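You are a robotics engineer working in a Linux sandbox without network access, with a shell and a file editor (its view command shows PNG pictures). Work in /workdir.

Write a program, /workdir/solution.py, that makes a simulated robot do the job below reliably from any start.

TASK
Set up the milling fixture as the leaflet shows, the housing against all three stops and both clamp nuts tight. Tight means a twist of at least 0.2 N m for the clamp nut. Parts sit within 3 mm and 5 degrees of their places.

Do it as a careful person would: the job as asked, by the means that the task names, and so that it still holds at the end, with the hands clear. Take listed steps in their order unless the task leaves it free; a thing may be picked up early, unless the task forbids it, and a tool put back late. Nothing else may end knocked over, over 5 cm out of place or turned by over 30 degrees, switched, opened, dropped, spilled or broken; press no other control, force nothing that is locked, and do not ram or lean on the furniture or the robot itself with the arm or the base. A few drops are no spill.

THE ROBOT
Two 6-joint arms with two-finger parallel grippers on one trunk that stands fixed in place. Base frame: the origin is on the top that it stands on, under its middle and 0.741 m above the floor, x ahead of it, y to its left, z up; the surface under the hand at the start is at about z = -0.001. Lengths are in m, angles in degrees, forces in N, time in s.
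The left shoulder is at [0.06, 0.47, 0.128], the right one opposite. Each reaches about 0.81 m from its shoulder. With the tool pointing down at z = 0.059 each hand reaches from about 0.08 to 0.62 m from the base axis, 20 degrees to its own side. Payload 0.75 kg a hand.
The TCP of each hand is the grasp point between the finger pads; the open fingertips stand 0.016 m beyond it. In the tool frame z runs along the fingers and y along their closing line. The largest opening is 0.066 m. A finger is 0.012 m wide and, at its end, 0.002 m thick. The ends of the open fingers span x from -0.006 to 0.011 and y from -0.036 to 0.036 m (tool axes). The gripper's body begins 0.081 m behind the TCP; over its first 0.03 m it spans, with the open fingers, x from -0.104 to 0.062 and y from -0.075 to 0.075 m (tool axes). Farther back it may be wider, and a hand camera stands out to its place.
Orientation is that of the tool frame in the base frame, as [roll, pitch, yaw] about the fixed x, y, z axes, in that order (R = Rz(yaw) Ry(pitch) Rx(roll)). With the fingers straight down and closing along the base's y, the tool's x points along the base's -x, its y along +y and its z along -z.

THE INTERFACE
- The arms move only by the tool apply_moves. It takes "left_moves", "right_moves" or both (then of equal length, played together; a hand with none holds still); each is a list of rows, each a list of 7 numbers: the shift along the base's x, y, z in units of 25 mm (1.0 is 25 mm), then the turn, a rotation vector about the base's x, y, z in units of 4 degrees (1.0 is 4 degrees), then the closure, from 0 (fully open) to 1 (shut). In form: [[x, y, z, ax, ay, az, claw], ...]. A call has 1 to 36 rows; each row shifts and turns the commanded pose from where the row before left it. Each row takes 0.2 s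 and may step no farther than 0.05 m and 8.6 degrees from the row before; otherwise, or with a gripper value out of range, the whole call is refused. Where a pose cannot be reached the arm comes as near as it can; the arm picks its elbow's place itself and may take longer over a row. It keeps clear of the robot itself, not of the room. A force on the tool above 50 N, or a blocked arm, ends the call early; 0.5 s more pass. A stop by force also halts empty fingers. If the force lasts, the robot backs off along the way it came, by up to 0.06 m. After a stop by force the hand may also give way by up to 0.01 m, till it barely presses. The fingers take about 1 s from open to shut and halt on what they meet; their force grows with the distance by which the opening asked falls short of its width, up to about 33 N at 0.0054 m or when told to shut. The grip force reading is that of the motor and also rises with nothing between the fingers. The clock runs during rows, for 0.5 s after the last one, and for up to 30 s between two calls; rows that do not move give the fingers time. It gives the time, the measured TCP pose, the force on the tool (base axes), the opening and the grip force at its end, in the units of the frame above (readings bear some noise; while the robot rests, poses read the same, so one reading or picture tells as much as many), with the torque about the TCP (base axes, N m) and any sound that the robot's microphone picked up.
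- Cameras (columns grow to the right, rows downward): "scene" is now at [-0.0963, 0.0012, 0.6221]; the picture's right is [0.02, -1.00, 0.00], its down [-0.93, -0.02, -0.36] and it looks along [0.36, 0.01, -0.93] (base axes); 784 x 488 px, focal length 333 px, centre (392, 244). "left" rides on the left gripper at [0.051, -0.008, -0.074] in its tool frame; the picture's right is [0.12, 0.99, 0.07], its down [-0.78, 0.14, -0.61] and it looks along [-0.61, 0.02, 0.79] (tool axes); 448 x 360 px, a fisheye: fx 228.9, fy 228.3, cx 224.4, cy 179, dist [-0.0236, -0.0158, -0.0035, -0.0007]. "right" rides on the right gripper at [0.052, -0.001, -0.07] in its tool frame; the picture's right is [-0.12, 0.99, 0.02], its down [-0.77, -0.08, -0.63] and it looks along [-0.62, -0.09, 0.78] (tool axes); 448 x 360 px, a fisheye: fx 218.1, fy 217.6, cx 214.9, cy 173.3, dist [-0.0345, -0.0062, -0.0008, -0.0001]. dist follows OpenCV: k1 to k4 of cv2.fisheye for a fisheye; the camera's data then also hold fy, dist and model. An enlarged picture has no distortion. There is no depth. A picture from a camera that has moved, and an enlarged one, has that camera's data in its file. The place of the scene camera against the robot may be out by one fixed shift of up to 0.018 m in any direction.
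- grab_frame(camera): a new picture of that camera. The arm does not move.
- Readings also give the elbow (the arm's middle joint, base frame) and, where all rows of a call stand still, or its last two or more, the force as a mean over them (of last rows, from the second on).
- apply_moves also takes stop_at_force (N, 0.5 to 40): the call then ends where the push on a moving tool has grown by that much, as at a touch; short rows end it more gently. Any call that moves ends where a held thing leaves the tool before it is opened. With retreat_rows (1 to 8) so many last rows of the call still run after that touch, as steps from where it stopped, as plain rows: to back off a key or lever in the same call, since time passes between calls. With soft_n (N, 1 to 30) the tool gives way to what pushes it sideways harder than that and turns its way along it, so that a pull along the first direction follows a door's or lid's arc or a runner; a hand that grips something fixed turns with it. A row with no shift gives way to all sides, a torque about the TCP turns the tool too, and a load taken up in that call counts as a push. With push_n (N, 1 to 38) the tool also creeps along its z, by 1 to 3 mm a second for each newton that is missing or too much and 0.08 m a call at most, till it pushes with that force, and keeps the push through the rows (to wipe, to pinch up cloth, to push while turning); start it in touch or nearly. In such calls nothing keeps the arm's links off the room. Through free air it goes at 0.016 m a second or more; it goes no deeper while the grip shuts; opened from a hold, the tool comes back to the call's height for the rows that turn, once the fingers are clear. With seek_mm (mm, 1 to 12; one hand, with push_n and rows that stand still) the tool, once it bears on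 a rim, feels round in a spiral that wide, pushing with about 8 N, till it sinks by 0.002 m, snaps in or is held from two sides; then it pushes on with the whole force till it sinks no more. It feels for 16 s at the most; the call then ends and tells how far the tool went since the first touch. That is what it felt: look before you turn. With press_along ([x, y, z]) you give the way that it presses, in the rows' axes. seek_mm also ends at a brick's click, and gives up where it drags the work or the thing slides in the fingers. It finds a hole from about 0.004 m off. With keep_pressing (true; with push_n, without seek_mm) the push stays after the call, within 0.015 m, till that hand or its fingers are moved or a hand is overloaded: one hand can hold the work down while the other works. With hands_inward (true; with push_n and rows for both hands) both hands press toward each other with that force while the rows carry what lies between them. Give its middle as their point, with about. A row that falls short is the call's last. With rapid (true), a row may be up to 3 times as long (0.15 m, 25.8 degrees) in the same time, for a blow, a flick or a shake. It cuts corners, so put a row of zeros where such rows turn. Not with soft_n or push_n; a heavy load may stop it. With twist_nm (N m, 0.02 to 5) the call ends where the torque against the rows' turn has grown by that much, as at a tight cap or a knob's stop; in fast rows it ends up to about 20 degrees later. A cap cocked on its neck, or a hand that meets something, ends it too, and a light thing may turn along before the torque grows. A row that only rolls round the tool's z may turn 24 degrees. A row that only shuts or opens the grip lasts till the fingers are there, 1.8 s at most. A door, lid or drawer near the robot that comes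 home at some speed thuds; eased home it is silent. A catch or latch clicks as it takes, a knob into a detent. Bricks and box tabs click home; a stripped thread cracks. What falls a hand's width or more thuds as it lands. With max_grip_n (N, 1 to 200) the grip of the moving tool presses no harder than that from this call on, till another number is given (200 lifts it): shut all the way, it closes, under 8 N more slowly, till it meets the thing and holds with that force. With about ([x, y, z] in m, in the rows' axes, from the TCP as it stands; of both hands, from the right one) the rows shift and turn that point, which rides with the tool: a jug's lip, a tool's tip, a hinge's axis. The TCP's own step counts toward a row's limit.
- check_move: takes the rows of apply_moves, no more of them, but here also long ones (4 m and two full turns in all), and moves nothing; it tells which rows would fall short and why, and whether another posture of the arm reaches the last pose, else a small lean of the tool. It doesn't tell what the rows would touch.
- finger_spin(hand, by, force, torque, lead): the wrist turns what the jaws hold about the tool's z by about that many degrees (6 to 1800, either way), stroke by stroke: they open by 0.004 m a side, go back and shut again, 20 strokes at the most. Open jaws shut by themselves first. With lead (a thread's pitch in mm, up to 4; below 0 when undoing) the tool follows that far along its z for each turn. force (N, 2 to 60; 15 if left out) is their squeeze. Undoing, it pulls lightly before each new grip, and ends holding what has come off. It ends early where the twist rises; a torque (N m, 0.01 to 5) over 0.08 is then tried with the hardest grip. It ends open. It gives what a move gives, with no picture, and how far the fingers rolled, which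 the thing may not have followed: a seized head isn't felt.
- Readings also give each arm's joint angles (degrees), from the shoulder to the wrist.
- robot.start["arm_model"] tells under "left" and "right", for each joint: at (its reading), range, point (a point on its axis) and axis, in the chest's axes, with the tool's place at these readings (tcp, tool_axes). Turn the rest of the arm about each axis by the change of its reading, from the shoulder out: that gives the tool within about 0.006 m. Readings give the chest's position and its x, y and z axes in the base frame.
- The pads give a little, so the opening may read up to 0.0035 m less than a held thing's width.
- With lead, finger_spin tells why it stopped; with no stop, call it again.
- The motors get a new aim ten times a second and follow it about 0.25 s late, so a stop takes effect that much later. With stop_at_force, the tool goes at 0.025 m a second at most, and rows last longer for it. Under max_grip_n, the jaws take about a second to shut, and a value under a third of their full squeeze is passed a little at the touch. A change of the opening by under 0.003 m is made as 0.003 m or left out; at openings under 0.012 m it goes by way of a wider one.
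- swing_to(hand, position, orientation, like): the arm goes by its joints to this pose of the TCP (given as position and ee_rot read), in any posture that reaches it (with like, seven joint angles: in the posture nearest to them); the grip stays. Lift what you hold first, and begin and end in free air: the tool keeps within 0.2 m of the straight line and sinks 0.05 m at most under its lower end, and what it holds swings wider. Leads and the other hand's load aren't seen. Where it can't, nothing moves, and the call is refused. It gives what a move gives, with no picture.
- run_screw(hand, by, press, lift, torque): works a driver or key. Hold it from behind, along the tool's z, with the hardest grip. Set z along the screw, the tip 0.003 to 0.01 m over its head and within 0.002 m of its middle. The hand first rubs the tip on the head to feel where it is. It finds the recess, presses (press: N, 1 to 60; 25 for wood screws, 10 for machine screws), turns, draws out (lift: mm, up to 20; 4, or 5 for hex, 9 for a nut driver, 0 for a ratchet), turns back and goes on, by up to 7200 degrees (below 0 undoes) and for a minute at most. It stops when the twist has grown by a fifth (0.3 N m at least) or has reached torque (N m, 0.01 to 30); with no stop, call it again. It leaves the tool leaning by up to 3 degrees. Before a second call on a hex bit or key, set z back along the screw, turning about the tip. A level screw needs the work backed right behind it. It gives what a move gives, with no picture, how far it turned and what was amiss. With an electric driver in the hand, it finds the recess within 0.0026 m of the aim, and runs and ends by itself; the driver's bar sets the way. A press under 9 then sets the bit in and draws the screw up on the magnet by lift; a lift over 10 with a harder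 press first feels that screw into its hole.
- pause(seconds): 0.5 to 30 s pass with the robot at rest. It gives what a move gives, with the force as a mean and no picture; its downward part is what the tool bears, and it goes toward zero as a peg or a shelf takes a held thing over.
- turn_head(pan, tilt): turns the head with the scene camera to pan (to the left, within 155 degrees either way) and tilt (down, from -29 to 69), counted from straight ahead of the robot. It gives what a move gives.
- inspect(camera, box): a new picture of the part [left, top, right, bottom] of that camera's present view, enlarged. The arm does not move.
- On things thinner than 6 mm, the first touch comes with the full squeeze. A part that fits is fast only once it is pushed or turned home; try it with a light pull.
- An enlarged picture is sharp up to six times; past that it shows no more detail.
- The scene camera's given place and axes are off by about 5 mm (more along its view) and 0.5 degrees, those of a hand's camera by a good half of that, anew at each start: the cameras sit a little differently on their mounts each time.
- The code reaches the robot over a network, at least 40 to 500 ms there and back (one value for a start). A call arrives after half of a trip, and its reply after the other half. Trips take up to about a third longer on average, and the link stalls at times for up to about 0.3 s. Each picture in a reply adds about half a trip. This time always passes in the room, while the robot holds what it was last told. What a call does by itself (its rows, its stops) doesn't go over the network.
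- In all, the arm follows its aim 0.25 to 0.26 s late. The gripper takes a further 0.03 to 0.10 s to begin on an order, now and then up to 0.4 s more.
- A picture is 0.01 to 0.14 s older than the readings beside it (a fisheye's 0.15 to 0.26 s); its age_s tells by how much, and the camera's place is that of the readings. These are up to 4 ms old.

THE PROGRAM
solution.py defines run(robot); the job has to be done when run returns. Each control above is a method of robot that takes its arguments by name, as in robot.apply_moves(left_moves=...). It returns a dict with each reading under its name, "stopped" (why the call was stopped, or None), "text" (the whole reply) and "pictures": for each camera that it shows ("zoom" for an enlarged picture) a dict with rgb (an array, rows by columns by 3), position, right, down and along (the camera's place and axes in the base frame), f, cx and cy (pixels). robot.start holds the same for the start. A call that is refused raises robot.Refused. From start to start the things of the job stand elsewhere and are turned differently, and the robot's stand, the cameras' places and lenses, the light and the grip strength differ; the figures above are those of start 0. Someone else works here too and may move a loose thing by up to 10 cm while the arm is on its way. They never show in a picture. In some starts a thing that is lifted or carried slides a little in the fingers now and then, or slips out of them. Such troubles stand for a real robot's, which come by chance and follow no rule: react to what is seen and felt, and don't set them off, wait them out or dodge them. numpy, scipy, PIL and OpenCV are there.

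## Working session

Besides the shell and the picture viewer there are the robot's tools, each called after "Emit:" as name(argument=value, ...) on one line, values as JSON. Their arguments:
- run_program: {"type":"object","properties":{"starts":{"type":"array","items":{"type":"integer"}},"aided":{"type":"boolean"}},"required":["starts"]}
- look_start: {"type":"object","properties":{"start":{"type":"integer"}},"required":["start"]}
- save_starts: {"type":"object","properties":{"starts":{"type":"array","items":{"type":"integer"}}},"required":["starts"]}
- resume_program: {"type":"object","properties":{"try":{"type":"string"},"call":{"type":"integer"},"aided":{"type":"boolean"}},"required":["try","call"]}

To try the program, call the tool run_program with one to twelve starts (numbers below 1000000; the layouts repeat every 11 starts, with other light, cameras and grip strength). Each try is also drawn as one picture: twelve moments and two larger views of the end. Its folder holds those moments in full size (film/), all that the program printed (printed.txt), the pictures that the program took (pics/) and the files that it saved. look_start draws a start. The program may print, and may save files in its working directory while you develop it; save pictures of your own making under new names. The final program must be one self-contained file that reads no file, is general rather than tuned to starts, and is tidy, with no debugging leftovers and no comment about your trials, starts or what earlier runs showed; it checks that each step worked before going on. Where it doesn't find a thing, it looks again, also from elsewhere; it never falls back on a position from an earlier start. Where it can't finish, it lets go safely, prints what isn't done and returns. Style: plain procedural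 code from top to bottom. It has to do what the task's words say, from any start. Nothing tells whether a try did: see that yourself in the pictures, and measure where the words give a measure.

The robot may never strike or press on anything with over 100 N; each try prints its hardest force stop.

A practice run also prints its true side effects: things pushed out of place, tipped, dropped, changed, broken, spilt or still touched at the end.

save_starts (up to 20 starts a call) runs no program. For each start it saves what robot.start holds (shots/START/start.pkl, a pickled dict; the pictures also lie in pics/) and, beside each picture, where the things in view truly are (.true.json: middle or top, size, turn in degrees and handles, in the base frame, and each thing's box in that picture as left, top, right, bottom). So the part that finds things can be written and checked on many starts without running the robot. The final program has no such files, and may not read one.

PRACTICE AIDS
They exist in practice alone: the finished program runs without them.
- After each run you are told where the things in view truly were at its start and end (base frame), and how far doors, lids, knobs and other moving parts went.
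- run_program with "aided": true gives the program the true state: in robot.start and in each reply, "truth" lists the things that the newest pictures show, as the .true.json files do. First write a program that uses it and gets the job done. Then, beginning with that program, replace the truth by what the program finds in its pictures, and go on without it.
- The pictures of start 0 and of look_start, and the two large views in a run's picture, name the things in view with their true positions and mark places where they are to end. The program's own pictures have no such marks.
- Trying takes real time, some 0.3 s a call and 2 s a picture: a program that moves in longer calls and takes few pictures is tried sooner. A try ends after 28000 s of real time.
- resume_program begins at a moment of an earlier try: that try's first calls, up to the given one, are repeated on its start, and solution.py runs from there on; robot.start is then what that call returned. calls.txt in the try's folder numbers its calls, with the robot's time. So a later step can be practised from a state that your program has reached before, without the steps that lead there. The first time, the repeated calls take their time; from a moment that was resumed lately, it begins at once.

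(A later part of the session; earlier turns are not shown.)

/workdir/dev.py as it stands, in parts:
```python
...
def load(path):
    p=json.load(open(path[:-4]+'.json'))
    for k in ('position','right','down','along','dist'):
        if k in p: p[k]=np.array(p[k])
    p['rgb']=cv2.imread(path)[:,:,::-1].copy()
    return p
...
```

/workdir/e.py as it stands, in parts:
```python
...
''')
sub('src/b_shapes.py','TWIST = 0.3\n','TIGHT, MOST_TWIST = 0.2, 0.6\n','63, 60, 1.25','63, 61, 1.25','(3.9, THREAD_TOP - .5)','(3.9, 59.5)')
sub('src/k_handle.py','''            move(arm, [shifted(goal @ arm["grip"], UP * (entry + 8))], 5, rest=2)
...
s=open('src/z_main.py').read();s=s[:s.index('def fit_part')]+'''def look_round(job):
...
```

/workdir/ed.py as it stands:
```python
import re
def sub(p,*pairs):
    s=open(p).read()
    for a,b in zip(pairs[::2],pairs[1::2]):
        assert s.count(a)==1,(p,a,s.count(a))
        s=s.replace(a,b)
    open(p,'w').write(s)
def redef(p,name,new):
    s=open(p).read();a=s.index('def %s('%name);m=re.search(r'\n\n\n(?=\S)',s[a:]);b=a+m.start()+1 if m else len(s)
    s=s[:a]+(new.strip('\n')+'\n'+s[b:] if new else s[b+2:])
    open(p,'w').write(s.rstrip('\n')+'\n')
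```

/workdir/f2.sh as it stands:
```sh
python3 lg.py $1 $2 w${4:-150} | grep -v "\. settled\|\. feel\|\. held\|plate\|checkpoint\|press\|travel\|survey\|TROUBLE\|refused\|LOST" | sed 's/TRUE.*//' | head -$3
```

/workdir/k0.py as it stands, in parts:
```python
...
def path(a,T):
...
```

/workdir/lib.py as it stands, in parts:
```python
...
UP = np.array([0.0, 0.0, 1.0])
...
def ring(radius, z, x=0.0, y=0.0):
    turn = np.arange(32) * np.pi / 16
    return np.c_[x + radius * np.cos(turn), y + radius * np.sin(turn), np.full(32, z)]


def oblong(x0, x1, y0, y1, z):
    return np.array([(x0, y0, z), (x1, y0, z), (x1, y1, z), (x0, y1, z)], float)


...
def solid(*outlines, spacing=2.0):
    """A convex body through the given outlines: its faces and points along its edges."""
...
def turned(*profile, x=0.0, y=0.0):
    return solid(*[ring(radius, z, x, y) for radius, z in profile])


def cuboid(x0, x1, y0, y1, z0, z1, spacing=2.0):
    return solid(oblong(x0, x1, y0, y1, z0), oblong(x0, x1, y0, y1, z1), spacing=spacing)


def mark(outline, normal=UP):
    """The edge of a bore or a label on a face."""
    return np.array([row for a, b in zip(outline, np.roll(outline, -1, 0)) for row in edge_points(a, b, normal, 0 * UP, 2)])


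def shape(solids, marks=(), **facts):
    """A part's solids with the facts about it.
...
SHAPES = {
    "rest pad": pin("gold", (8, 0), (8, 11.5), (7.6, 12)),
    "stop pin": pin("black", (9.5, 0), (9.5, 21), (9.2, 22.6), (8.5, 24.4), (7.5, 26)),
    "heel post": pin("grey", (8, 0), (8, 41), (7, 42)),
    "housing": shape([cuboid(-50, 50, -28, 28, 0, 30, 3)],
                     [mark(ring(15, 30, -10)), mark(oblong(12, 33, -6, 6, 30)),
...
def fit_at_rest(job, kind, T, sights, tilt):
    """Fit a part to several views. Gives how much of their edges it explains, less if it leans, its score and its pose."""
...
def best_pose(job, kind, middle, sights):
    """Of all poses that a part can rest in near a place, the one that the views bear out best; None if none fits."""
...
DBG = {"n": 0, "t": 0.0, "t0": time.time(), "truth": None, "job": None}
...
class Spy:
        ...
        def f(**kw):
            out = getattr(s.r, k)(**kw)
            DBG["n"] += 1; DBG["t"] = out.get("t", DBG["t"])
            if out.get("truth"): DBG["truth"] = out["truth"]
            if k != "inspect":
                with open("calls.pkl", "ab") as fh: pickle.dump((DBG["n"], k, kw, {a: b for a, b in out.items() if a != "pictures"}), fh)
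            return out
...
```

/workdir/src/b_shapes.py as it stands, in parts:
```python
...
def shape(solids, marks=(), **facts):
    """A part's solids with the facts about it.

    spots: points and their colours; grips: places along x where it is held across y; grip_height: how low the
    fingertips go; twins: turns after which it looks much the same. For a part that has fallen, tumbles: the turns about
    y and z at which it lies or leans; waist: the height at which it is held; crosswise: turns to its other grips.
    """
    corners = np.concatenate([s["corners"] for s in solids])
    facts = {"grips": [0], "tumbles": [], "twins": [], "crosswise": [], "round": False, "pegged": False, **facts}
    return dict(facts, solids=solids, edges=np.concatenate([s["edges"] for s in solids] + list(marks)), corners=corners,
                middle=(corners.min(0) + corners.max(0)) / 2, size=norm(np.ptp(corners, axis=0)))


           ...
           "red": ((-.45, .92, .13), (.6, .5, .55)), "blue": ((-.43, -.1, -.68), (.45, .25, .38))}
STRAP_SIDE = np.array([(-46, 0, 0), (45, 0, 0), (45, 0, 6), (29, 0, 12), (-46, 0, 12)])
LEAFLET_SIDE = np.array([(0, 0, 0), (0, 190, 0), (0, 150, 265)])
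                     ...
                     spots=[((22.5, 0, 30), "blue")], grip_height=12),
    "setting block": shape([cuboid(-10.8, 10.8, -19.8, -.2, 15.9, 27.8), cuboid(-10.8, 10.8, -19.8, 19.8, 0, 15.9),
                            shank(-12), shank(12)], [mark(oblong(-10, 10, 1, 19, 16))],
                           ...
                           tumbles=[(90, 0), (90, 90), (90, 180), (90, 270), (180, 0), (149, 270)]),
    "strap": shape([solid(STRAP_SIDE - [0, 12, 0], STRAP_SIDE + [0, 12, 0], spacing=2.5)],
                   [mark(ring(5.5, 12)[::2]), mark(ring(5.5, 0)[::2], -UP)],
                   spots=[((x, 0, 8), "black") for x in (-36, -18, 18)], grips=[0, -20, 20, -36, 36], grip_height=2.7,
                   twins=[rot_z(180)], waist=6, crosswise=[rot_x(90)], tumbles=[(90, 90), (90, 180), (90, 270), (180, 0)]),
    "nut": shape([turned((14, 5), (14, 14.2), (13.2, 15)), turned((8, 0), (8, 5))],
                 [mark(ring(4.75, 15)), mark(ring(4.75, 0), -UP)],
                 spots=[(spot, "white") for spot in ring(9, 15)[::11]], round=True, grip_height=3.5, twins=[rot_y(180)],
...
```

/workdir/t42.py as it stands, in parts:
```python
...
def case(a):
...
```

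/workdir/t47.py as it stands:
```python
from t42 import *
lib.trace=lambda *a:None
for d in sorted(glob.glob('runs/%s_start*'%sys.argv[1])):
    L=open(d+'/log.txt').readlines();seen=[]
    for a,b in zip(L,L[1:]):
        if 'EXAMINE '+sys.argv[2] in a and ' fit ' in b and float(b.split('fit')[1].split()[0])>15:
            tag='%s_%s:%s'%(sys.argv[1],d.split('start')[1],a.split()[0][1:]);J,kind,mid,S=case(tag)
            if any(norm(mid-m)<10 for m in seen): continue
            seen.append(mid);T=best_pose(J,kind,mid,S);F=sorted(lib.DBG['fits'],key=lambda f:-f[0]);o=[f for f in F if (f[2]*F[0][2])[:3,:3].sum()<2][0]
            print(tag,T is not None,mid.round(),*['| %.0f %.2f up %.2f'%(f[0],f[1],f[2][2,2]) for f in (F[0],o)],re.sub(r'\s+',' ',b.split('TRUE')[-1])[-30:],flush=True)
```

View /workdir/v/a.png

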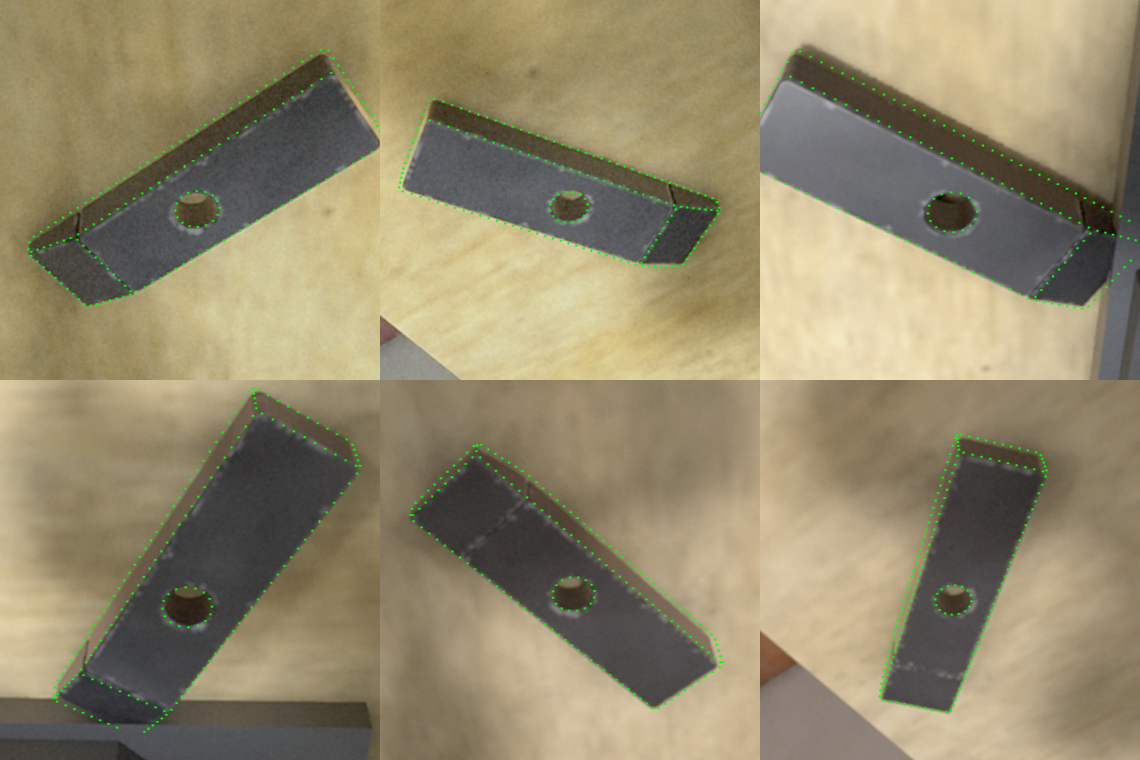

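```bash
cd /workdir && cat > t49.py <<'E'
from t42 import *
lib.trace=lambda *a:None
if not os.path.exists('strapcases.pkl'):
  C=[]
  for a in '+031_7:1269 +031_10:924 +031_4:1300 +031_6:976 -031_6:1043 +031_8:1193 +031_9:1287 +032_15:1021 -032_15:1096 -032_15:1221 +032_5:1166 +032_3:1348'.split():
    J,kind,mid,S=case(a[1:]);best_pose(J,kind,mid,S);C.append((a[1:],[max([f for f in lib.DBG['fits'] if f[2][2,2]*int(a[0]+'1')*s>.9999],key=lambda f:f[0])[2] for s in(1,-1)]))
  pickle.dump(C,open('strapcases.pkl','wb'))
C=[(case(a),T) for a,T in pickle.load(open('strapcases.pkl','rb'))]
def mk(p):
    x0,x1,xc,hn,w,z0,z1,r=p;S=np.array([(x0,0,z0),(x1,0,z0),(x1,0,hn),(xc,0,z1),(x0,0,z1)])
    SHAPES['strap'].update({k:v for k,v in shape([solid(S-[0,w,0],S+[0,w,0],spacing=2.5)],[mark(ring(r,12)[::2]),mark(ring(r,0)[::2],-UP)]).items() if k in('solids','edges')})
def ev(p,k=0):
    mk(p);return np.array([fit_at_rest(c[0],'strap',T[k],c[3],0)[1] for c,T in C])
p=np.array([-46,45,29,6,12,0,12,5.5]);a=ev(p);print(a.mean(),a-ev(p,1));p=np.array([-45.5,44.5,29,6,11.8,.2,11.8,5.5]);best=ev(p).mean();t0=time.time()
for st in(.5,.25,.25):
  for i in range(8):
    for s in(st,-st):
      while time.time()-t0<300:
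        q=p.copy();q[i]+=s*(.5 if i in(4,5,6) else 1);v=ev(q).mean()
        if v<=best+.001: break
        p,best=q,v
  print(p,best,flush=True)
print(ev(p)-ev(p,1))
E
timeout 570 python3 t49.py
```

```text
0.4775548035784762 [-0.04  0.04  0.03  0.01  0.09  0.01  0.01  0.03  0.05  0.05  0.    0.08]
[-45.5  44.5  28.    5.5  11.8   0.7  11.8   5.5] 0.6745057285313812
[-45.75  44.75  28.     5.25  11.8    0.7   11.8    5.25] 0.6898703007838171
[-45.75  44.75  28.     5.25  11.8    0.7   11.8    5.25] 0.6898703007838171
[0.12 0.11 0.14 0.14 0.1  0.13 0.05 0.15 0.13 0.06 0.17 0.13]
```

```bash
cd /workdir && cat > e1.py <<'E'
from ed import sub, redef
b='src/b_shapes.py'
sub(b,'''    corners = np.concatenate([s["corners"] for s in solids])
''','''    corners = np.concatenate([s["corners"] for s in solids] + [edges[:, :3] for edges in marks])
''','np.array([(-46, 0, 0), (45, 0, 0), (45, 0, 6), (29, 0, 12), (-46, 0, 12)])','np.array([(-45.75, 0, .7), (44.75, 0, .7), (44.75, 0, 5.25), (28, 0, 11.8), (-45.75, 0, 11.8)])',
'STRAP_SIDE - [0, 12, 0], STRAP_SIDE + [0, 12, 0]','STRAP_SIDE - [0, 11.8, 0], STRAP_SIDE + [0, 11.8, 0]','[mark(ring(5.5, 12)[::2]), mark(ring(5.5, 0)[::2], -UP)]','[mark(ring(5.25, 12)[::2]), mark(ring(5.25, 0)[::2], -UP)]')
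E
python3 e1.py && python3 build.py; (for k in setting nut; do timeout 280 python3 t47.py 031 $k; done > o1.txt &  for k in setting nut; do timeout 280 python3 t47.py 032 $k; done > o2.txt; wait); cat o1.txt o2.txt | tr -s ' ' | sed 's/\[[^]]*\]//; s/ [^|]*\] tilt/ t/'
```

```text
031_10:833 True  | 89 0.51 up -0.01 | t 90/90.6 
031_4:1146 True  | 77 0.55 up 1.00 | t 0/1.2 
031_6:882 True  | 130 0.59 up 0.00 | t 90/90.3 
031_7:1201 True  | 96 0.59 up 1.00 | t 0/0.3 
031_8:1069 True  | 96 0.51 up 0.00 | t 90/90.5 
031_9:907 True  | 45 0.43 up 0.00 | t 90/92.2 
031_9:953 True  | 29 0.41 up -0.01 | t 90/90.0 
031_9:982 False  | 9 0.41 up -0.02 | t 90/91.1 
031_10:1117 True  | 22 0.43 up -1.00 | t 180/179.7 
031_6:1247 True  | 26 0.44 up -1.00 | t 3/179.7 
031_7:1534 True  | 25 0.44 up -1.00 | t 180/179.5 
032_15:890 True  | 79 0.51 up -0.01 | t 90/90.4 
032_3:1245 True  | 155 0.62 up 0.00 | t 90/90.9 
032_5:888 True  | 94 0.61 up 1.00 | t 0/0.7 
032_5:968 True  | 152 0.63 up -0.86 | t 149/148.9 
032_15:1378 True  | 69 0.64 up 1.00 | t 0/1.1 
032_15:1532 True  | 77 0.68 up 1.00 | t 0/0.8 
032_3:1711 True  | 29 0.46 up 0.00 | t 90/92.8 
032_3:1890 True  | 21 0.43 up 0.00 | t 90/88.0 
032_3:2384 True  | 80 0.68 up 1.00 | t 0/1.1 
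032_5:1303 True  | 18 0.41 up 0.00 | t 90/91.7 
032_5:1581 True  | 22 0.43 up 0.00 | t 90/89.9 
```

```bash
cd /workdir && cat > t50.py <<'E'
from t42 import *
lib.trace=lambda *a:None
kind=sys.argv[1]
if kind=='nut':
    tags='031_10:1117 031_6:1247 031_7:1534 032_15:1378 032_3:2384 032_3:1711 032_3:1890 032_5:1303 032_5:1581'
    p=np.array([14,5,14.2,13.2,8,0,4.75,8,14.]);mk=lambda r,h,c,rt,rc,z0,rb,r2,rl:shape([turned((rl,h),(r,c),(rt,15)),turned((r2,z0),(rc,h))],[mark(ring(rb,15)),mark(ring(rb,0),-UP)])
else:
    tags='031_10:833 031_4:1146 031_6:882 031_8:1069 031_9:907 032_15:890 032_5:968 032_5:888'
    p=np.array([10.8,19.8,0,15.9,27.8,-.2,4.87,3.9,-13,-12]);mk=lambda w,l,z0,z1,z2,y,r,r0,a,b:shape([cuboid(-w,w,-l,y,z1,z2),cuboid(-w,w,-l,l,z0,z1)]+[turned((r0,a),(r,b),(r,z0),y=k) for k in(-12,12)],[mark(oblong(-10,10,1,19,16))])
C=[]
for a in tags.split():
    c=case(a);C.append((c,best_pose(*c)))
def ev(p):
    SHAPES[kind].update({k:v for k,v in mk(*p).items() if k in('solids','edges')});return np.array([fit_at_rest(c[0],kind,T,c[3],0)[1] for c,T in C])
best=ev(p).mean();print(ev(p));t0=time.time()
for st in(.6,.3,.15):
  for i in range(len(p)):
    for s in(st,-st):
      while time.time()-t0<330:
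        q=p.copy();q[i]+=s;v=ev(q).mean()
        if v<=best+.003: break
        p,best=q,v
print(p,best);print(ev(p))
E
(timeout 570 python3 t50.py nut > o1.txt & timeout 570 python3 t50.py "setting block" > o2.txt; wait); cat o1.txt o2.txt
```

```text
[0.43 0.44 0.44 0.64 0.68 0.46 0.43 0.42 0.43]
[14.    5.75 14.2  13.2   8.    0.    4.9   8.6  14.  ] 0.5536317039149234
[0.52 0.53 0.56 0.7  0.7  0.54 0.44 0.51 0.47]
[0.5  0.54 0.59 0.52 0.43 0.51 0.63 0.61]
[ 10.65  19.8    0.    15.9   27.2   -0.2    5.02   3.9  -13.   -11.4 ] 0.5681160421453482
[0.53 0.61 0.6  0.52 0.47 0.53 0.67 0.62]
```

```bash
cd /workdir && grep -n '"nut": shape\|"setting block": shape' -A2 src/b_shapes.py | cut -c1-140 && cat > e1.py <<'E'
from ed import sub, redef
b='src/b_shapes.py'
sub(b,'turned((14, 5), (14, 14.2), (13.2, 15)), turned((8, 0), (8, 5))','turned((14, 5.75), (14, 14.2), (13.2, 15)), turned((8.6, 0), (8.6, 5.75))',
'mark(ring(4.75, 15)), mark(ring(4.75, 0), -UP)','mark(ring(4.9, 15)), mark(ring(4.9, 0), -UP)',
'cuboid(-10.8, 10.8, -19.8, -.2, 15.9, 27.8), cuboid(-10.8, 10.8, -19.8, 19.8, 0, 15.9)','cuboid(-10.7, 10.7, -19.8, -.2, 15.9, 27.3), cuboid(-10.7, 10.7, -19.8, 19.8, 0, 15.9)')
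E
python3 e1.py && python3 build.py && python3 chk.py | grep -v shadows
```

```text
97:    "setting block": shape([cuboid(-10.8, 10.8, -19.8, -.2, 15.9, 27.8), cuboid(-10.8, 10.8, -19.8, 19.8, 0, 15.9),
98-                            shank(-12), shank(12)], [mark(oblong(-10, 10, 1, 19, 16))],
99-                           spots=[((0, -10, 24), "red")], pegged=True, grip_height=4, waist=9, crosswise=[rot_z(90)],
--
105:    "nut": shape([turned((14, 5), (14, 14.2), (13.2, 15)), turned((8, 0), (8, 5))],
106-                 [mark(ring(4.75, 15)), mark(ring(4.75, 0), -UP)],
107-                 spots=[(spot, "white") for spot in ring(9, 15)[::11]], round=True, grip_height=3.5, twins=[rot_y(180)],
final_report unused {'score'}
unused globals {'_'}
long lines [1617, 1846, 1971, 1977, 1987, 1996, 2000, 2004, 2013, 2027, 2029, 2032, 2034]
```

Emit:
run_program(starts=[25,26,27,28,29,30,31,32,33,34,35])

```text
start 25: the program ran to its end; ended at 1550 s after 1064 calls; force stops 0; side effects: none; picture: runs/033_start25/film.png
truly, at the start (base frame, m): fixture plate middle [0.171, -0.028, 0.037], turned -76.0 degrees; rest pad middle [0.182, 0.291, 0.015], turned -152.0 degrees; rest pad middle [0.062, 0.252, 0.015], turned -169.0 degrees; rest pad middle [0.182, 0.242, 0.015], turned -164.0 degrees; stop pin middle [0.072, 0.3, 0.022], turned -143.0 degrees; stop pin middle [0.053, 0.205, 0.022], turned 31.0 degrees; stop pin middle [0.182, 0.194, 0.022], turned 113.0 degrees; heel post middle [0.339, -0.187, 0.029], turned 170.0 degrees; heel post middle [0.348, -0.235, 0.029], turned -97.0 degrees; setting block middle [0.361, -0.302, 0.023], turned 101.0 degrees; bearing housing middle [0.218, -0.258, 0.01], turned -84.0 degrees; strap clamp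 middle [0.016, -0.238, 0.002], turned -87.0 degrees; strap clamp middle [0.214, -0.432, 0.002], turned -87.0 degrees; clamp nut middle [0.081, 0.139, 0.003], turned -111.0 degrees; clamp nut middle [-0.045, 0.083, 0.003], turned -42.0 degrees; leaflet middle [0.394, 0.109, 0.124], turned -77.0 degrees
truly, at the end (base frame, m): fixture plate middle [0.171, -0.028, 0.037], turned -76.0 degrees; rest pad middle [0.145, 0.003, 0.017], turned 167.0 degrees; rest pad middle [0.179, 0.012, 0.017], turned -155.0 degrees; rest pad middle [0.18, -0.064, 0.017], turned -165.0 degrees; stop pin middle [0.137, 0.024, 0.024], turned -128.0 degrees; stop pin middle [0.199, 0.013, 0.024], turned 137.0 degrees; stop pin middle [0.215, -0.052, 0.024], turned 69.0 degrees; heel post middle [0.143, 0.083, 0.031], turned -131.0 degrees; heel post middle [0.198, -0.14, 0.031], turned -23.0 degrees; setting block middle [0.144, -0.117, 0.024], turned -76.0 degrees; bearing housing middle [0.171, -0.027, 0.043], turned -76.0 degrees; strap clamp middle [0.151, 0.049, 0.064], turned -77.0 degrees; strap clamp middle [0.19, -0.106, 0.064], turned 104.0 degrees; clamp nut middle [0.152, 0.049, 0.077], turned -46.0 degrees; clamp nut middle [0.19, -0.106, 0.077], turned 25.0 degrees; heel block middle [0.348, -0.256, 0.005], turned -78.0 degrees

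start 26: the program ran to its end; ended at 1261 s after 956 calls; force stops 0; side effects: none; picture: runs/033_start26/film.png
truly, at the start (base frame, m): fixture plate middle [0.201, 0.024, 0.039], turned -89.0 degrees; rest pad middle [0.166, 0.323, 0.017], turned 16.0 degrees; rest pad middle [0.169, 0.277, 0.017], turned -39.0 degrees; rest pad middle [0.172, 0.23, 0.017], turned 39.0 degrees; stop pin middle [0.306, -0.14, 0.024], turned -2.0 degrees; stop pin middle [0.306, -0.186, 0.024], turned -20.0 degrees; stop pin middle [0.302, 0.335, 0.024], turned 51.0 degrees; heel post middle [0.301, 0.242, 0.031], turned 88.0 degrees; heel post middle [0.302, 0.288, 0.031], turned 37.0 degrees; setting block middle [0.307, -0.252, 0.025], turned 90.0 degrees; bearing housing middle [0.186, -0.242, 0.013], turned -59.0 degrees; strap clamp middle [0.009, -0.196, 0.005], turned -84.0 degrees; strap clamp middle [0.085, -0.224, 0.005], turned -98.0 degrees; clamp nut middle [0.033, 0.267, 0.006], turned -80.0 degrees; clamp nut middle [0.027, 0.173, 0.006], turned -53.0 degrees; leaflet middle [0.493, 0.078, 0.133], turned -96.0 degrees
truly, at the end (base frame, m): fixture plate middle [0.201, 0.024, 0.039], turned -89.0 degrees; rest pad middle [0.183, 0.059, 0.019], turned -29.0 degrees; rest pad middle [0.217, 0.06, 0.019], turned -169.0 degrees; rest pad middle [0.202, -0.012, 0.019], turned 55.0 degrees; stop pin middle [0.236, 0.056, 0.026], turned -106.0 degrees; stop pin middle [0.238, -0.007, 0.026], turned -18.0 degrees; stop pin middle [0.181, 0.08, 0.026], turned 38.0 degrees; heel post middle [0.203, -0.087, 0.033], turned 30.0 degrees; heel post middle [0.199, 0.134, 0.033], turned -5.0 degrees; setting block middle [0.158, -0.054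, 0.026], turned -88.0 degrees; bearing housing middle [0.202, 0.025, 0.044], turned -89.0 degrees; strap clamp middle [0.2, 0.101, 0.064], turned -88.0 degrees; strap clamp middle [0.203, -0.053, 0.064], turned 91.0 degrees; clamp nut middle [0.2, 0.1, 0.077], turned -50.0 degrees; clamp nut middle [0.203, -0.053, 0.077], turned -95.0 degrees; stop block middle [0.299, 0.292, 0.008], turned -90.0 degrees

start 27: the program ran to its end; ended at 1204 s after 937 calls; force stops 0; side effects: none; picture: runs/033_start27/film.png
truly, at the start (base frame, m): fixture plate middle [0.208, -0.028, 0.038], turned -97.0 degrees; rest pad middle [0.153, 0.321, 0.015], turned -121.0 degrees; rest pad middle [0.142, 0.272, 0.015], turned -80.0 degrees; rest pad middle [0.262, 0.216, 0.015], turned 58.0 degrees; stop pin middle [0.277, -0.341, 0.022], turned -153.0 degrees; stop pin middle [0.13, 0.224, 0.022], turned 52.0 degrees; stop pin middle [0.281, 0.262, 0.022], turned 78.0 degrees; heel post middle [0.277, -0.291, 0.03], turned -85.0 degrees; heel post middle [0.3, 0.308, 0.03], turned -107.0 degrees; setting block middle [0.275, -0.411, 0.023], turned 89.0 degrees; bearing housing middle [0.174, -0.275, 0.01], turned -81.0 degrees; strap clamp middle [0.033, -0.188, 0.001], turned -84.0 degrees; strap clamp middle [-0.006, -0.31, 0.001], turned -73.0 degrees; clamp nut middle [-0.009, 0.277, 0.003], turned -89.0 degrees; clamp nut middle [0.059, 0.222, 0.003], turned -87.0 degrees; leaflet middle [0.468, 0.059, 0.121], turned -91.0 degrees
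truly, at the end (base frame, m): fixture plate middle [0.208, -0.028, 0.038], turned -97.0 degrees; rest pad middle [0.195, 0.012, 0.017], turned -173.0 degrees; rest pad middle [0.231, 0.008, 0.017], turned -88.0 degrees; rest pad middle [0.204, -0.065, 0.017], turned -144.0 degrees; stop pin middle [0.242, -0.066, 0.024], turned -176.0 degrees; stop pin middle [0.25, 0.002, 0.024], turned 135.0 degrees; stop pin middle [0.195, 0.035, 0.024], turned 27.0 degrees; heel post middle [0.194, -0.144, 0.032], turned -47.0 degrees; heel post middle [0.222, 0.089, 0.032], turned -176.0 degrees; setting block middle [0.151, -0.103, 0.025], turned -96.0 degrees; bearing housing middle [0.209, -0.026, 0.044], turned -97.0 degrees; strap clamp middle [0.218, 0.054, 0.065], turned -97.0 degrees; strap clamp middle [0.198, -0.109, 0.065], turned 83.0 degrees; clamp nut middle [0.218, 0.054, 0.078], turned 55.0 degrees; clamp nut middle [0.198, -0.109, 0.078], turned -60.0 degrees; heel block middle [0.272, -0.363, 0.005], turned -92.0 degrees

start 28: the program ran to its end; ended at 1066 s after 873 calls; force stops 0; side effects: none; picture: runs/033_start28/film.png
truly, at the start (base frame, m): fixture plate middle [0.209, -0.04, 0.045], turned -84.0 degrees; rest pad middle [0.148, 0.27, 0.02], turned -76.0 degrees; rest pad middle [0.181, 0.228, 0.02], turned 142.0 degrees; rest pad middle [0.213, 0.186, 0.02], turned 120.0 degrees; stop pin middle [0.317, 0.28, 0.028], turned -25.0 degrees; stop pin middle [0.322, 0.227, 0.028], turned 53.0 degrees; stop pin middle [0.327, 0.174, 0.028], turned 173.0 degrees; heel post middle [0.381, -0.225, 0.036], turned 82.0 degrees; heel post middle [0.387, -0.278, 0.036], turned 54.0 degrees; setting block middle [0.395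, -0.353, 0.029], turned 96.0 degrees; bearing housing middle [0.305, -0.32, 0.015], turned -78.0 degrees; strap clamp middle [0.189, -0.3, 0.006], turned -103.0 degrees; strap clamp middle [0.212, -0.42, 0.006], turned -29.0 degrees; clamp nut middle [0.036, 0.19, 0.007], turned -98.0 degrees; clamp nut middle [0.071, 0.116, 0.007], turned -106.0 degrees; stop block middle [0.322, 0.227, 0.01], turned -85.0 degrees
truly, at the end (base frame, m): fixture plate middle [0.209, -0.04, 0.045], turned -84.0 degrees; rest pad middle [0.224, 0.003, 0.022], turned 132.0 degrees; rest pad middle [0.213, -0.08, 0.022], turned 109.0 degrees; stop pin middle [0.18, 0.022, 0.03], turned -35.0 degrees; stop pin middle [0.246, 0.001, 0.03], turned 85.0 degrees; stop pin middle [0.253, -0.072, 0.03], turned 177.0 degrees; heel post middle [0.196, 0.085, 0.038], turned 162.0 degrees; heel post middle [0.222, -0.165, 0.038], turned 120.0 degrees; setting block middle [0.167, -0.132, 0.031], turned -85.0 degrees; bearing housing middle [0.21, -0.039, 0.051], turned -84.0 degrees; strap clamp middle [0.2, 0.048, 0.074], turned -84.0 degrees; strap clamp middle [0.218, -0.128, 0.074], turned 96.0 degrees; clamp nut middle [0.2, 0.047, 0.088], turned -34.0 degrees; clamp nut middle [0.218, -0.127, 0.088], turned 67.0 degrees; heel block middle [0.385, -0.302, 0.01], turned -82.0 degrees; stop block middle [0.32, 0.229, 0.01], turned -85.0 degrees

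start 29: the program ran to its end; ended at 1469 s after 1009 calls; force stops 0; side effects: none; picture: runs/033_start29/film.png
truly, at the start (base frame, m): fixture plate middle [0.193, -0.095, 0.035], turned -90.0 degrees; rest pad middle [0.342, 0.198, 0.013], turned -14.0 degrees; rest pad middle [0.178, 0.245, 0.013], turned 45.0 degrees; rest pad middle [0.195, 0.2, 0.013], turned 0.0 degrees; stop pin middle [0.359, 0.153, 0.02], turned -19.0 degrees; stop pin middle [0.323, -0.364, 0.02], turned 107.0 degrees; stop pin middle [0.161, 0.29, 0.02], turned 120.0 degrees; heel post middle [0.325, 0.243, 0.028], turned -64.0 degrees; heel post middle [0.317, -0.411, 0.028], turned 65.0 degrees; setting block middle [0.308, -0.478, 0.021], turned 82.0 degrees; bearing housing middle [0.143, -0.316, 0.009], turned -63.0 degrees; strap clamp middle [-0.005, -0.21, 0.0], turned -63.0 degrees; strap clamp middle [0.185, -0.518, 0.0], turned -85.0 degrees; clamp nut middle [0.052, 0.187, 0.002], turned -54.0 degrees; clamp nut middle [0.116, 0.099, 0.002], turned -62.0 degrees; heel block middle [0.315, -0.431, 0.004], turned -98.0 degrees
truly, at the end (base frame, m): fixture plate middle [0.193, -0.095, 0.035], turned -90.0 degrees; rest pad middle [0.192, -0.131, 0.015], turned -14.0 degrees; rest pad middle [0.176, -0.058, 0.015], turned -30.0 degrees; rest pad middle [0.21, -0.059, 0.015], turned -47.0 degrees; stop pin middle [0.229, -0.062, 0.022], turned -117.0 degrees; stop pin middle [0.229, -0.127, 0.022], turned 77.0 degrees; stop pin middle [0.173, -0.037, 0.022], turned 78.0 degrees; heel post middle [0.193, 0.019, 0.03], turned -109.0 degrees; heel post middle [0.192, -0.208, 0.03], turned 142.0 degrees; setting block middle [0.146,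 -0.173, 0.023], turned -91.0 degrees; bearing housing middle [0.193, -0.094, 0.041], turned -90.0 degrees; strap clamp middle [0.193, -0.016, 0.062], turned -90.0 degrees; strap clamp middle [0.192, -0.174, 0.062], turned 89.0 degrees; clamp nut middle [0.193, -0.016, 0.075], turned 20.0 degrees; clamp nut middle [0.192, -0.173, 0.075], turned -180.0 degrees; heel block middle [0.312, -0.431, 0.004], turned -96.0 degrees

start 30: the program ran to its end; ended at 1268 s after 1001 calls; force stops 0; side effects: none; picture: runs/033_start30/film.png
truly, at the start (base frame, m): fixture plate middle [0.199, 0.017, 0.036], turned -89.0 degrees; rest pad middle [0.169, 0.354, 0.011], turned -8.0 degrees; rest pad middle [0.171, 0.301, 0.011], turned -26.0 degrees; rest pad middle [0.173, 0.248, 0.011], turned -5.0 degrees; stop pin middle [0.297, 0.394, 0.019], turned -50.0 degrees; stop pin middle [0.284, 0.343, 0.019], turned -175.0 degrees; stop pin middle [0.271, 0.291, 0.019], turned -60.0 degrees; heel post middle [0.324, -0.201, 0.027], turned -71.0 degrees; heel post middle [0.324, -0.254, 0.027], turned -36.0 degrees; setting block middle [0.325, -0.328, 0.02], turned 91.0 degrees; bearing housing middle [0.18, -0.214, 0.007], turned -121.0 degrees; strap clamp middle [0.018, -0.157, -0.003], turned -98.0 degrees; strap clamp middle [0.112, -0.313, -0.003], turned -119.0 degrees; clamp nut middle [0.018, 0.167, -0.001], turned -59.0 degrees; clamp nut middle [0.075, 0.173, -0.001], turned -82.0 degrees; leaflet middle [0.518, 0.058, 0.122], turned -86.0 degrees
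truly, at the end (base frame, m): fixture plate middle [0.199, 0.017, 0.036], turned -89.0 degrees; rest pad middle [0.179, 0.058, 0.013], turned -54.0 degrees; rest pad middle [0.217, 0.058, 0.013], turned -40.0 degrees; rest pad middle [0.199, -0.023, 0.013], turned 10.0 degrees; stop pin middle [0.175, 0.081, 0.021], turned -51.0 degrees; stop pin middle [0.238, 0.054, 0.021], turned -160.0 degrees; stop pin middle [0.24, -0.018, 0.021], turned 1.0 degrees; heel post middle [0.196, 0.143, 0.029], turned -40.0 degrees; heel post middle [0.201, -0.108, 0.029], turned 24.0 degrees; setting block middle [0.149, -0.07, 0.022], turned -88.0 degrees; bearing housing middle [0.199, 0.019, 0.042], turned -89.0 degrees; strap clamp middle [0.197, 0.105, 0.065], turned -89.0 degrees; strap clamp middle [0.2, -0.07, 0.065], turned 91.0 degrees; clamp nut middle [0.2, -0.07, 0.079], turned 107.0 degrees; clamp nut middle [0.197, 0.104, 0.079], turned -106.0 degrees; stop block middle [0.281, 0.345, 0.001], turned -103.0 degrees

start 31: the program ran to its end; ended at 1140 s after 929 calls; force stops 0; side effects: none; picture: runs/033_start31/film.png
truly, at the start (base frame, m): fixture plate middle [0.145, -0.011, 0.034], turned -82.0 degrees; rest pad middle [0.306, -0.136, 0.013], turned -110.0 degrees; rest pad middle [0.066, 0.305, 0.013], turned -172.0 degrees; rest pad middle [0.219, 0.295, 0.013], turned -59.0 degrees; stop pin middle [0.078, 0.213, 0.019], turned 15.0 degrees; stop pin middle [0.194, 0.256, 0.019], turned -73.0 degrees; stop pin middle [0.072, 0.259, 0.019], turned 145.0 degrees; heel post middle [0.169, 0.217, 0.027], turned -9.0 degrees; heel post middle [0.31, -0.182, 0.027], turned 5.0 degrees; setting block middle [0.316, -0.247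, 0.02], turned 95.0 degrees; bearing housing middle [0.199, -0.308, 0.008], turned -72.0 degrees; strap clamp middle [0.1, -0.275, 0.0], turned -60.0 degrees; strap clamp middle [0.0, -0.312, 0.0], turned -72.0 degrees; clamp nut middle [-0.074, 0.098, 0.002], turned -72.0 degrees; clamp nut middle [0.065, 0.137, 0.002], turned -125.0 degrees; heel block middle [0.312, -0.201, 0.004], turned -85.0 degrees
truly, at the end (base frame, m):

start 32: the program ran to its end; ended at 1317 s after 954 calls; force stops 0; side effects: none; picture: runs/033_start32/film.png
truly, at the start (base frame, m): fixture plate middle [0.186, 0.007, 0.038], turned -84.0 degrees; rest pad middle [0.199, 0.319, 0.014], turned 22.0 degrees; rest pad middle [0.204, 0.266, 0.014], turned -56.0 degrees; rest pad middle [0.208, 0.213, 0.014], turned -10.0 degrees; stop pin middle [0.303, 0.255, 0.021], turned -115.0 degrees; stop pin middle [0.308, 0.202, 0.021], turned -76.0 degrees; stop pin middle [0.313, 0.149, 0.021], turned -87.0 degrees; heel post middle [0.35, -0.209, 0.03], turned -38.0 degrees; heel post middle [0.354, -0.262, 0.03], turned -29.0 degrees; setting block middle [0.36, -0.337, 0.022], turned 95.0 degrees; bearing housing middle [0.264, -0.282, 0.009], turned -100.0 degrees; strap clamp middle [0.02, -0.241, -0.001], turned -103.0 degrees; strap clamp middle [0.251, -0.404, -0.001], turned -89.0 degrees; clamp nut middle [0.07, 0.271, 0.001], turned -93.0 degrees; clamp nut middle [-0.041, 0.179, 0.001], turned -99.0 degrees; leaflet middle [0.505, -0.001, 0.117], turned -86.0 degrees
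truly, at the end (base frame, m): fixture plate middle [0.186, 0.007, 0.038], turned -84.0 degrees; rest pad middle [0.163, 0.045, 0.016], turned -31.0 degrees; rest pad middle [0.201, 0.049, 0.016], turned -64.0 degrees; rest pad middle [0.19, -0.033, 0.016], turned 12.0 degrees; stop pin middle [0.157, 0.068, 0.023], turned -129.0 degrees; stop pin middle [0.223, 0.047, 0.023], turned -39.0 degrees; stop pin middle [0.231, -0.025, 0.023], turned -31.0 degrees; heel post middle [0.173, 0.132, 0.032], turned 27.0 degrees; heel post middle [0.199, -0.118, 0.032], turned 38.0 degrees; setting block middle [0.145, -0.085, 0.024], turned -83.0 degrees; bearing housing middle [0.187, 0.008, 0.045], turned -84.0 degrees; strap clamp middle [0.177, 0.094, 0.067], turned -84.0 degrees; strap clamp middle [0.196, -0.08, 0.067], turned 96.0 degrees; clamp nut middle [0.177, 0.094, 0.082], turned -52.0 degrees; clamp nut middle [0.195, -0.08, 0.082], turned -73.0 degrees; pad block middle [0.203, 0.268, 0.004], turned -85.0 degrees

start 33: the program ran to its end; ended at 1261 s after 941 calls; force stops 0; side effects: none; picture: runs/033_start33/film.png
truly, at the start (base frame, m): fixture plate middle [0.202, 0.007, 0.04], turned -85.0 degrees; rest pad middle [0.136, 0.337, 0.018], turned 147.0 degrees; rest pad middle [0.221, 0.249, 0.018], turned -45.0 degrees; rest pad middle [0.116, 0.243, 0.018], turned 106.0 degrees; stop pin middle [0.217, 0.344, 0.024], turned -6.0 degrees; stop pin middle [0.219, 0.297, 0.024], turned -167.0 degrees; stop pin middle [0.126, 0.29, 0.024], turned 90.0 degrees; heel post middle [0.309, -0.182, 0.032], turned 157.0 degrees; heel post middle [0.312, -0.23, 0.032], turned 26.0 degrees; setting block middle [0.316, -0.297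, 0.025], turned 93.0 degrees; bearing housing middle [0.186, -0.215, 0.013], turned -73.0 degrees; strap clamp middle [0.059, -0.222, 0.005], turned -77.0 degrees; strap clamp middle [0.192, -0.346, 0.005], turned -121.0 degrees; clamp nut middle [0.035, 0.28, 0.006], turned -123.0 degrees; clamp nut middle [0.039, 0.124, 0.006], turned -87.0 degrees; leaflet middle [0.437, 0.117, 0.135], turned -96.0 degrees
truly, at the end (base frame, m): fixture plate middle [0.202, 0.007, 0.04], turned -85.0 degrees; rest pad middle [0.181, 0.042, 0.02], turned 106.0 degrees; rest pad middle [0.216, 0.045, 0.02], turned -24.0 degrees; rest pad middle [0.205, -0.029, 0.02], turned 142.0 degrees; stop pin middle [0.176, 0.063, 0.027], turned -22.0 degrees; stop pin middle [0.235, 0.042, 0.026], turned -133.0 degrees; stop pin middle [0.241, -0.022, 0.026], turned 126.0 degrees; heel post middle [0.192, 0.12, 0.034], turned -168.0 degrees; heel post middle [0.211, -0.106, 0.034], turned 81.0 degrees; setting block middle [0.162, -0.075, 0.027], turned -85.0 degrees; bearing housing middle [0.202, 0.008, 0.046], turned -85.0 degrees; strap clamp middle [0.195, 0.085, 0.066], turned -84.0 degrees; strap clamp middle [0.208, -0.072, 0.066], turned 95.0 degrees; clamp nut middle [0.195, 0.085, 0.079], turned 152.0 degrees; clamp nut middle [0.208, -0.071, 0.079], turned 131.0 degrees; stop block middle [0.217, 0.299, 0.009], turned -88.0 degrees

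start 34: the program ran to its end; ended at 1444 s after 1097 calls; force stops 0; side effects: none; picture: runs/033_start34/film.png
truly, at the start (base frame, m): fixture plate middle [0.181, 0.053, 0.036], turned -82.0 degrees; rest pad middle [0.174, 0.353, 0.013], turned -122.0 degrees; rest pad middle [0.154, 0.306, 0.013], turned -112.0 degrees; rest pad middle [0.135, 0.258, 0.013], turned 99.0 degrees; stop pin middle [0.288, 0.307, 0.02], turned 177.0 degrees; stop pin middle [0.294, 0.256, 0.02], turned 154.0 degrees; stop pin middle [0.301, 0.205, 0.02], turned 82.0 degrees; heel post middle [0.371, -0.126, 0.028], turned -73.0 degrees; heel post middle [0.369, -0.177, 0.028], turned 25.0 degrees; setting block middle [0.365, -0.249, 0.021], turned 87.0 degrees; bearing housing middle [0.191, -0.263, 0.008], turned -88.0 degrees; strap clamp middle [0.019, -0.117, -0.001], turned -97.0 degrees; strap clamp middle [0.102, -0.295, -0.001], turned -106.0 degrees; clamp nut middle [0.008, 0.314, 0.0], turned -56.0 degrees; clamp nut middle [0.01, 0.173, 0.0], turned -104.0 degrees; heel block middle [0.368, -0.198, 0.003], turned -93.0 degrees
truly, at the end (base frame, m): fixture plate middle [0.181, 0.053, 0.036], turned -82.0 degrees; rest pad middle [0.157, 0.089, 0.015], turned -175.0 degrees; rest pad middle [0.194, 0.094, 0.015], turned -123.0 degrees; rest pad middle [0.186, 0.014, 0.015], turned 123.0 degrees; stop pin middle [0.151, 0.111, 0.022], turned 154.0 degrees; stop pin middle [0.215, 0.093, 0.022], turned -168.0 degrees; stop pin middle [0.224, 0.024, 0.022], turned 112.0 degrees; heel post middle [0.165, 0.173, 0.03], turned -21.0 degrees; heel post middle [0.197, -0.067, 0.03], turned 78.0 degrees; setting block middle [0.143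, -0.037, 0.023], turned -82.0 degrees; bearing housing middle [0.181, 0.054, 0.043], turned -82.0 degrees; strap clamp middle [0.169, 0.137, 0.064], turned -82.0 degrees; strap clamp middle [0.192, -0.031, 0.064], turned 98.0 degrees; clamp nut middle [0.17, 0.136, 0.078], turned -34.0 degrees; clamp nut middle [0.192, -0.031, 0.078], turned -44.0 degrees; stop block middle [0.293, 0.257, 0.003], turned -82.0 degrees

start 35: the program ran to its end; ended at 1142 s after 870 calls; force stops 0; side effects: none; picture: runs/033_start35/film.png
truly, at the start (base frame, m): fixture plate middle [0.157, 0.0, 0.037], turned -86.0 degrees; rest pad middle [0.2, 0.308, 0.015], turned 26.0 degrees; rest pad middle [0.118, 0.244, 0.015], turned 97.0 degrees; rest pad middle [0.188, 0.262, 0.015], turned -38.0 degrees; stop pin middle [0.114, 0.291, 0.022], turned 68.0 degrees; stop pin middle [0.286, -0.274, 0.022], turned -166.0 degrees; stop pin middle [0.123, 0.197, 0.022], turned -128.0 degrees; heel post middle [0.276, -0.228, 0.029], turned -144.0 degrees; heel post middle [0.213, 0.353, 0.029], turned -76.0 degrees; setting block middle [0.3, -0.339, 0.022], turned 102.0 degrees; bearing housing middle [0.16, -0.278, 0.011], turned -115.0 degrees; strap clamp middle [-0.038, -0.199, 0.002], turned -65.0 degrees; strap clamp middle [0.103, -0.237, 0.002], turned -114.0 degrees; clamp nut middle [0.012, 0.267, 0.004], turned -50.0 degrees; clamp nut middle [0.037, 0.147, 0.004], turned -64.0 degrees; leaflet middle [0.391, 0.052, 0.14], turned -91.0 degrees
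truly, at the end (base frame, m): fixture plate middle [0.157, 0.0, 0.037], turned -86.0 degrees; rest pad middle [0.137, 0.035, 0.017], turned -29.0 degrees; rest pad middle [0.16, -0.036, 0.017], turned 87.0 degrees; rest pad middle [0.171, 0.037, 0.017], turned -18.0 degrees; stop pin middle [0.133, 0.056, 0.024], turned 61.0 degrees; stop pin middle [0.195, -0.029, 0.023], turned 139.0 degrees; stop pin middle [0.191, 0.035, 0.023], turned -49.0 degrees; heel post middle [0.165, -0.111, 0.031], turned -140.0 degrees; heel post middle [0.149, 0.111, 0.031], turned -131.0 degrees; setting block middle [0.117, -0.08, 0.024], turned -86.0 degrees; bearing housing middle [0.157, 0.001, 0.042], turned -86.0 degrees; strap clamp middle [0.151, 0.078, 0.062], turned -85.0 degrees; strap clamp middle [0.162, -0.077, 0.062], turned 94.0 degrees; clamp nut middle [0.151, 0.077, 0.075], turned -121.0 degrees; clamp nut middle [0.162, -0.077, 0.075], turned 53.0 degrees; stop block middle [0.198, 0.312, 0.006], turned -107.0 degrees
```

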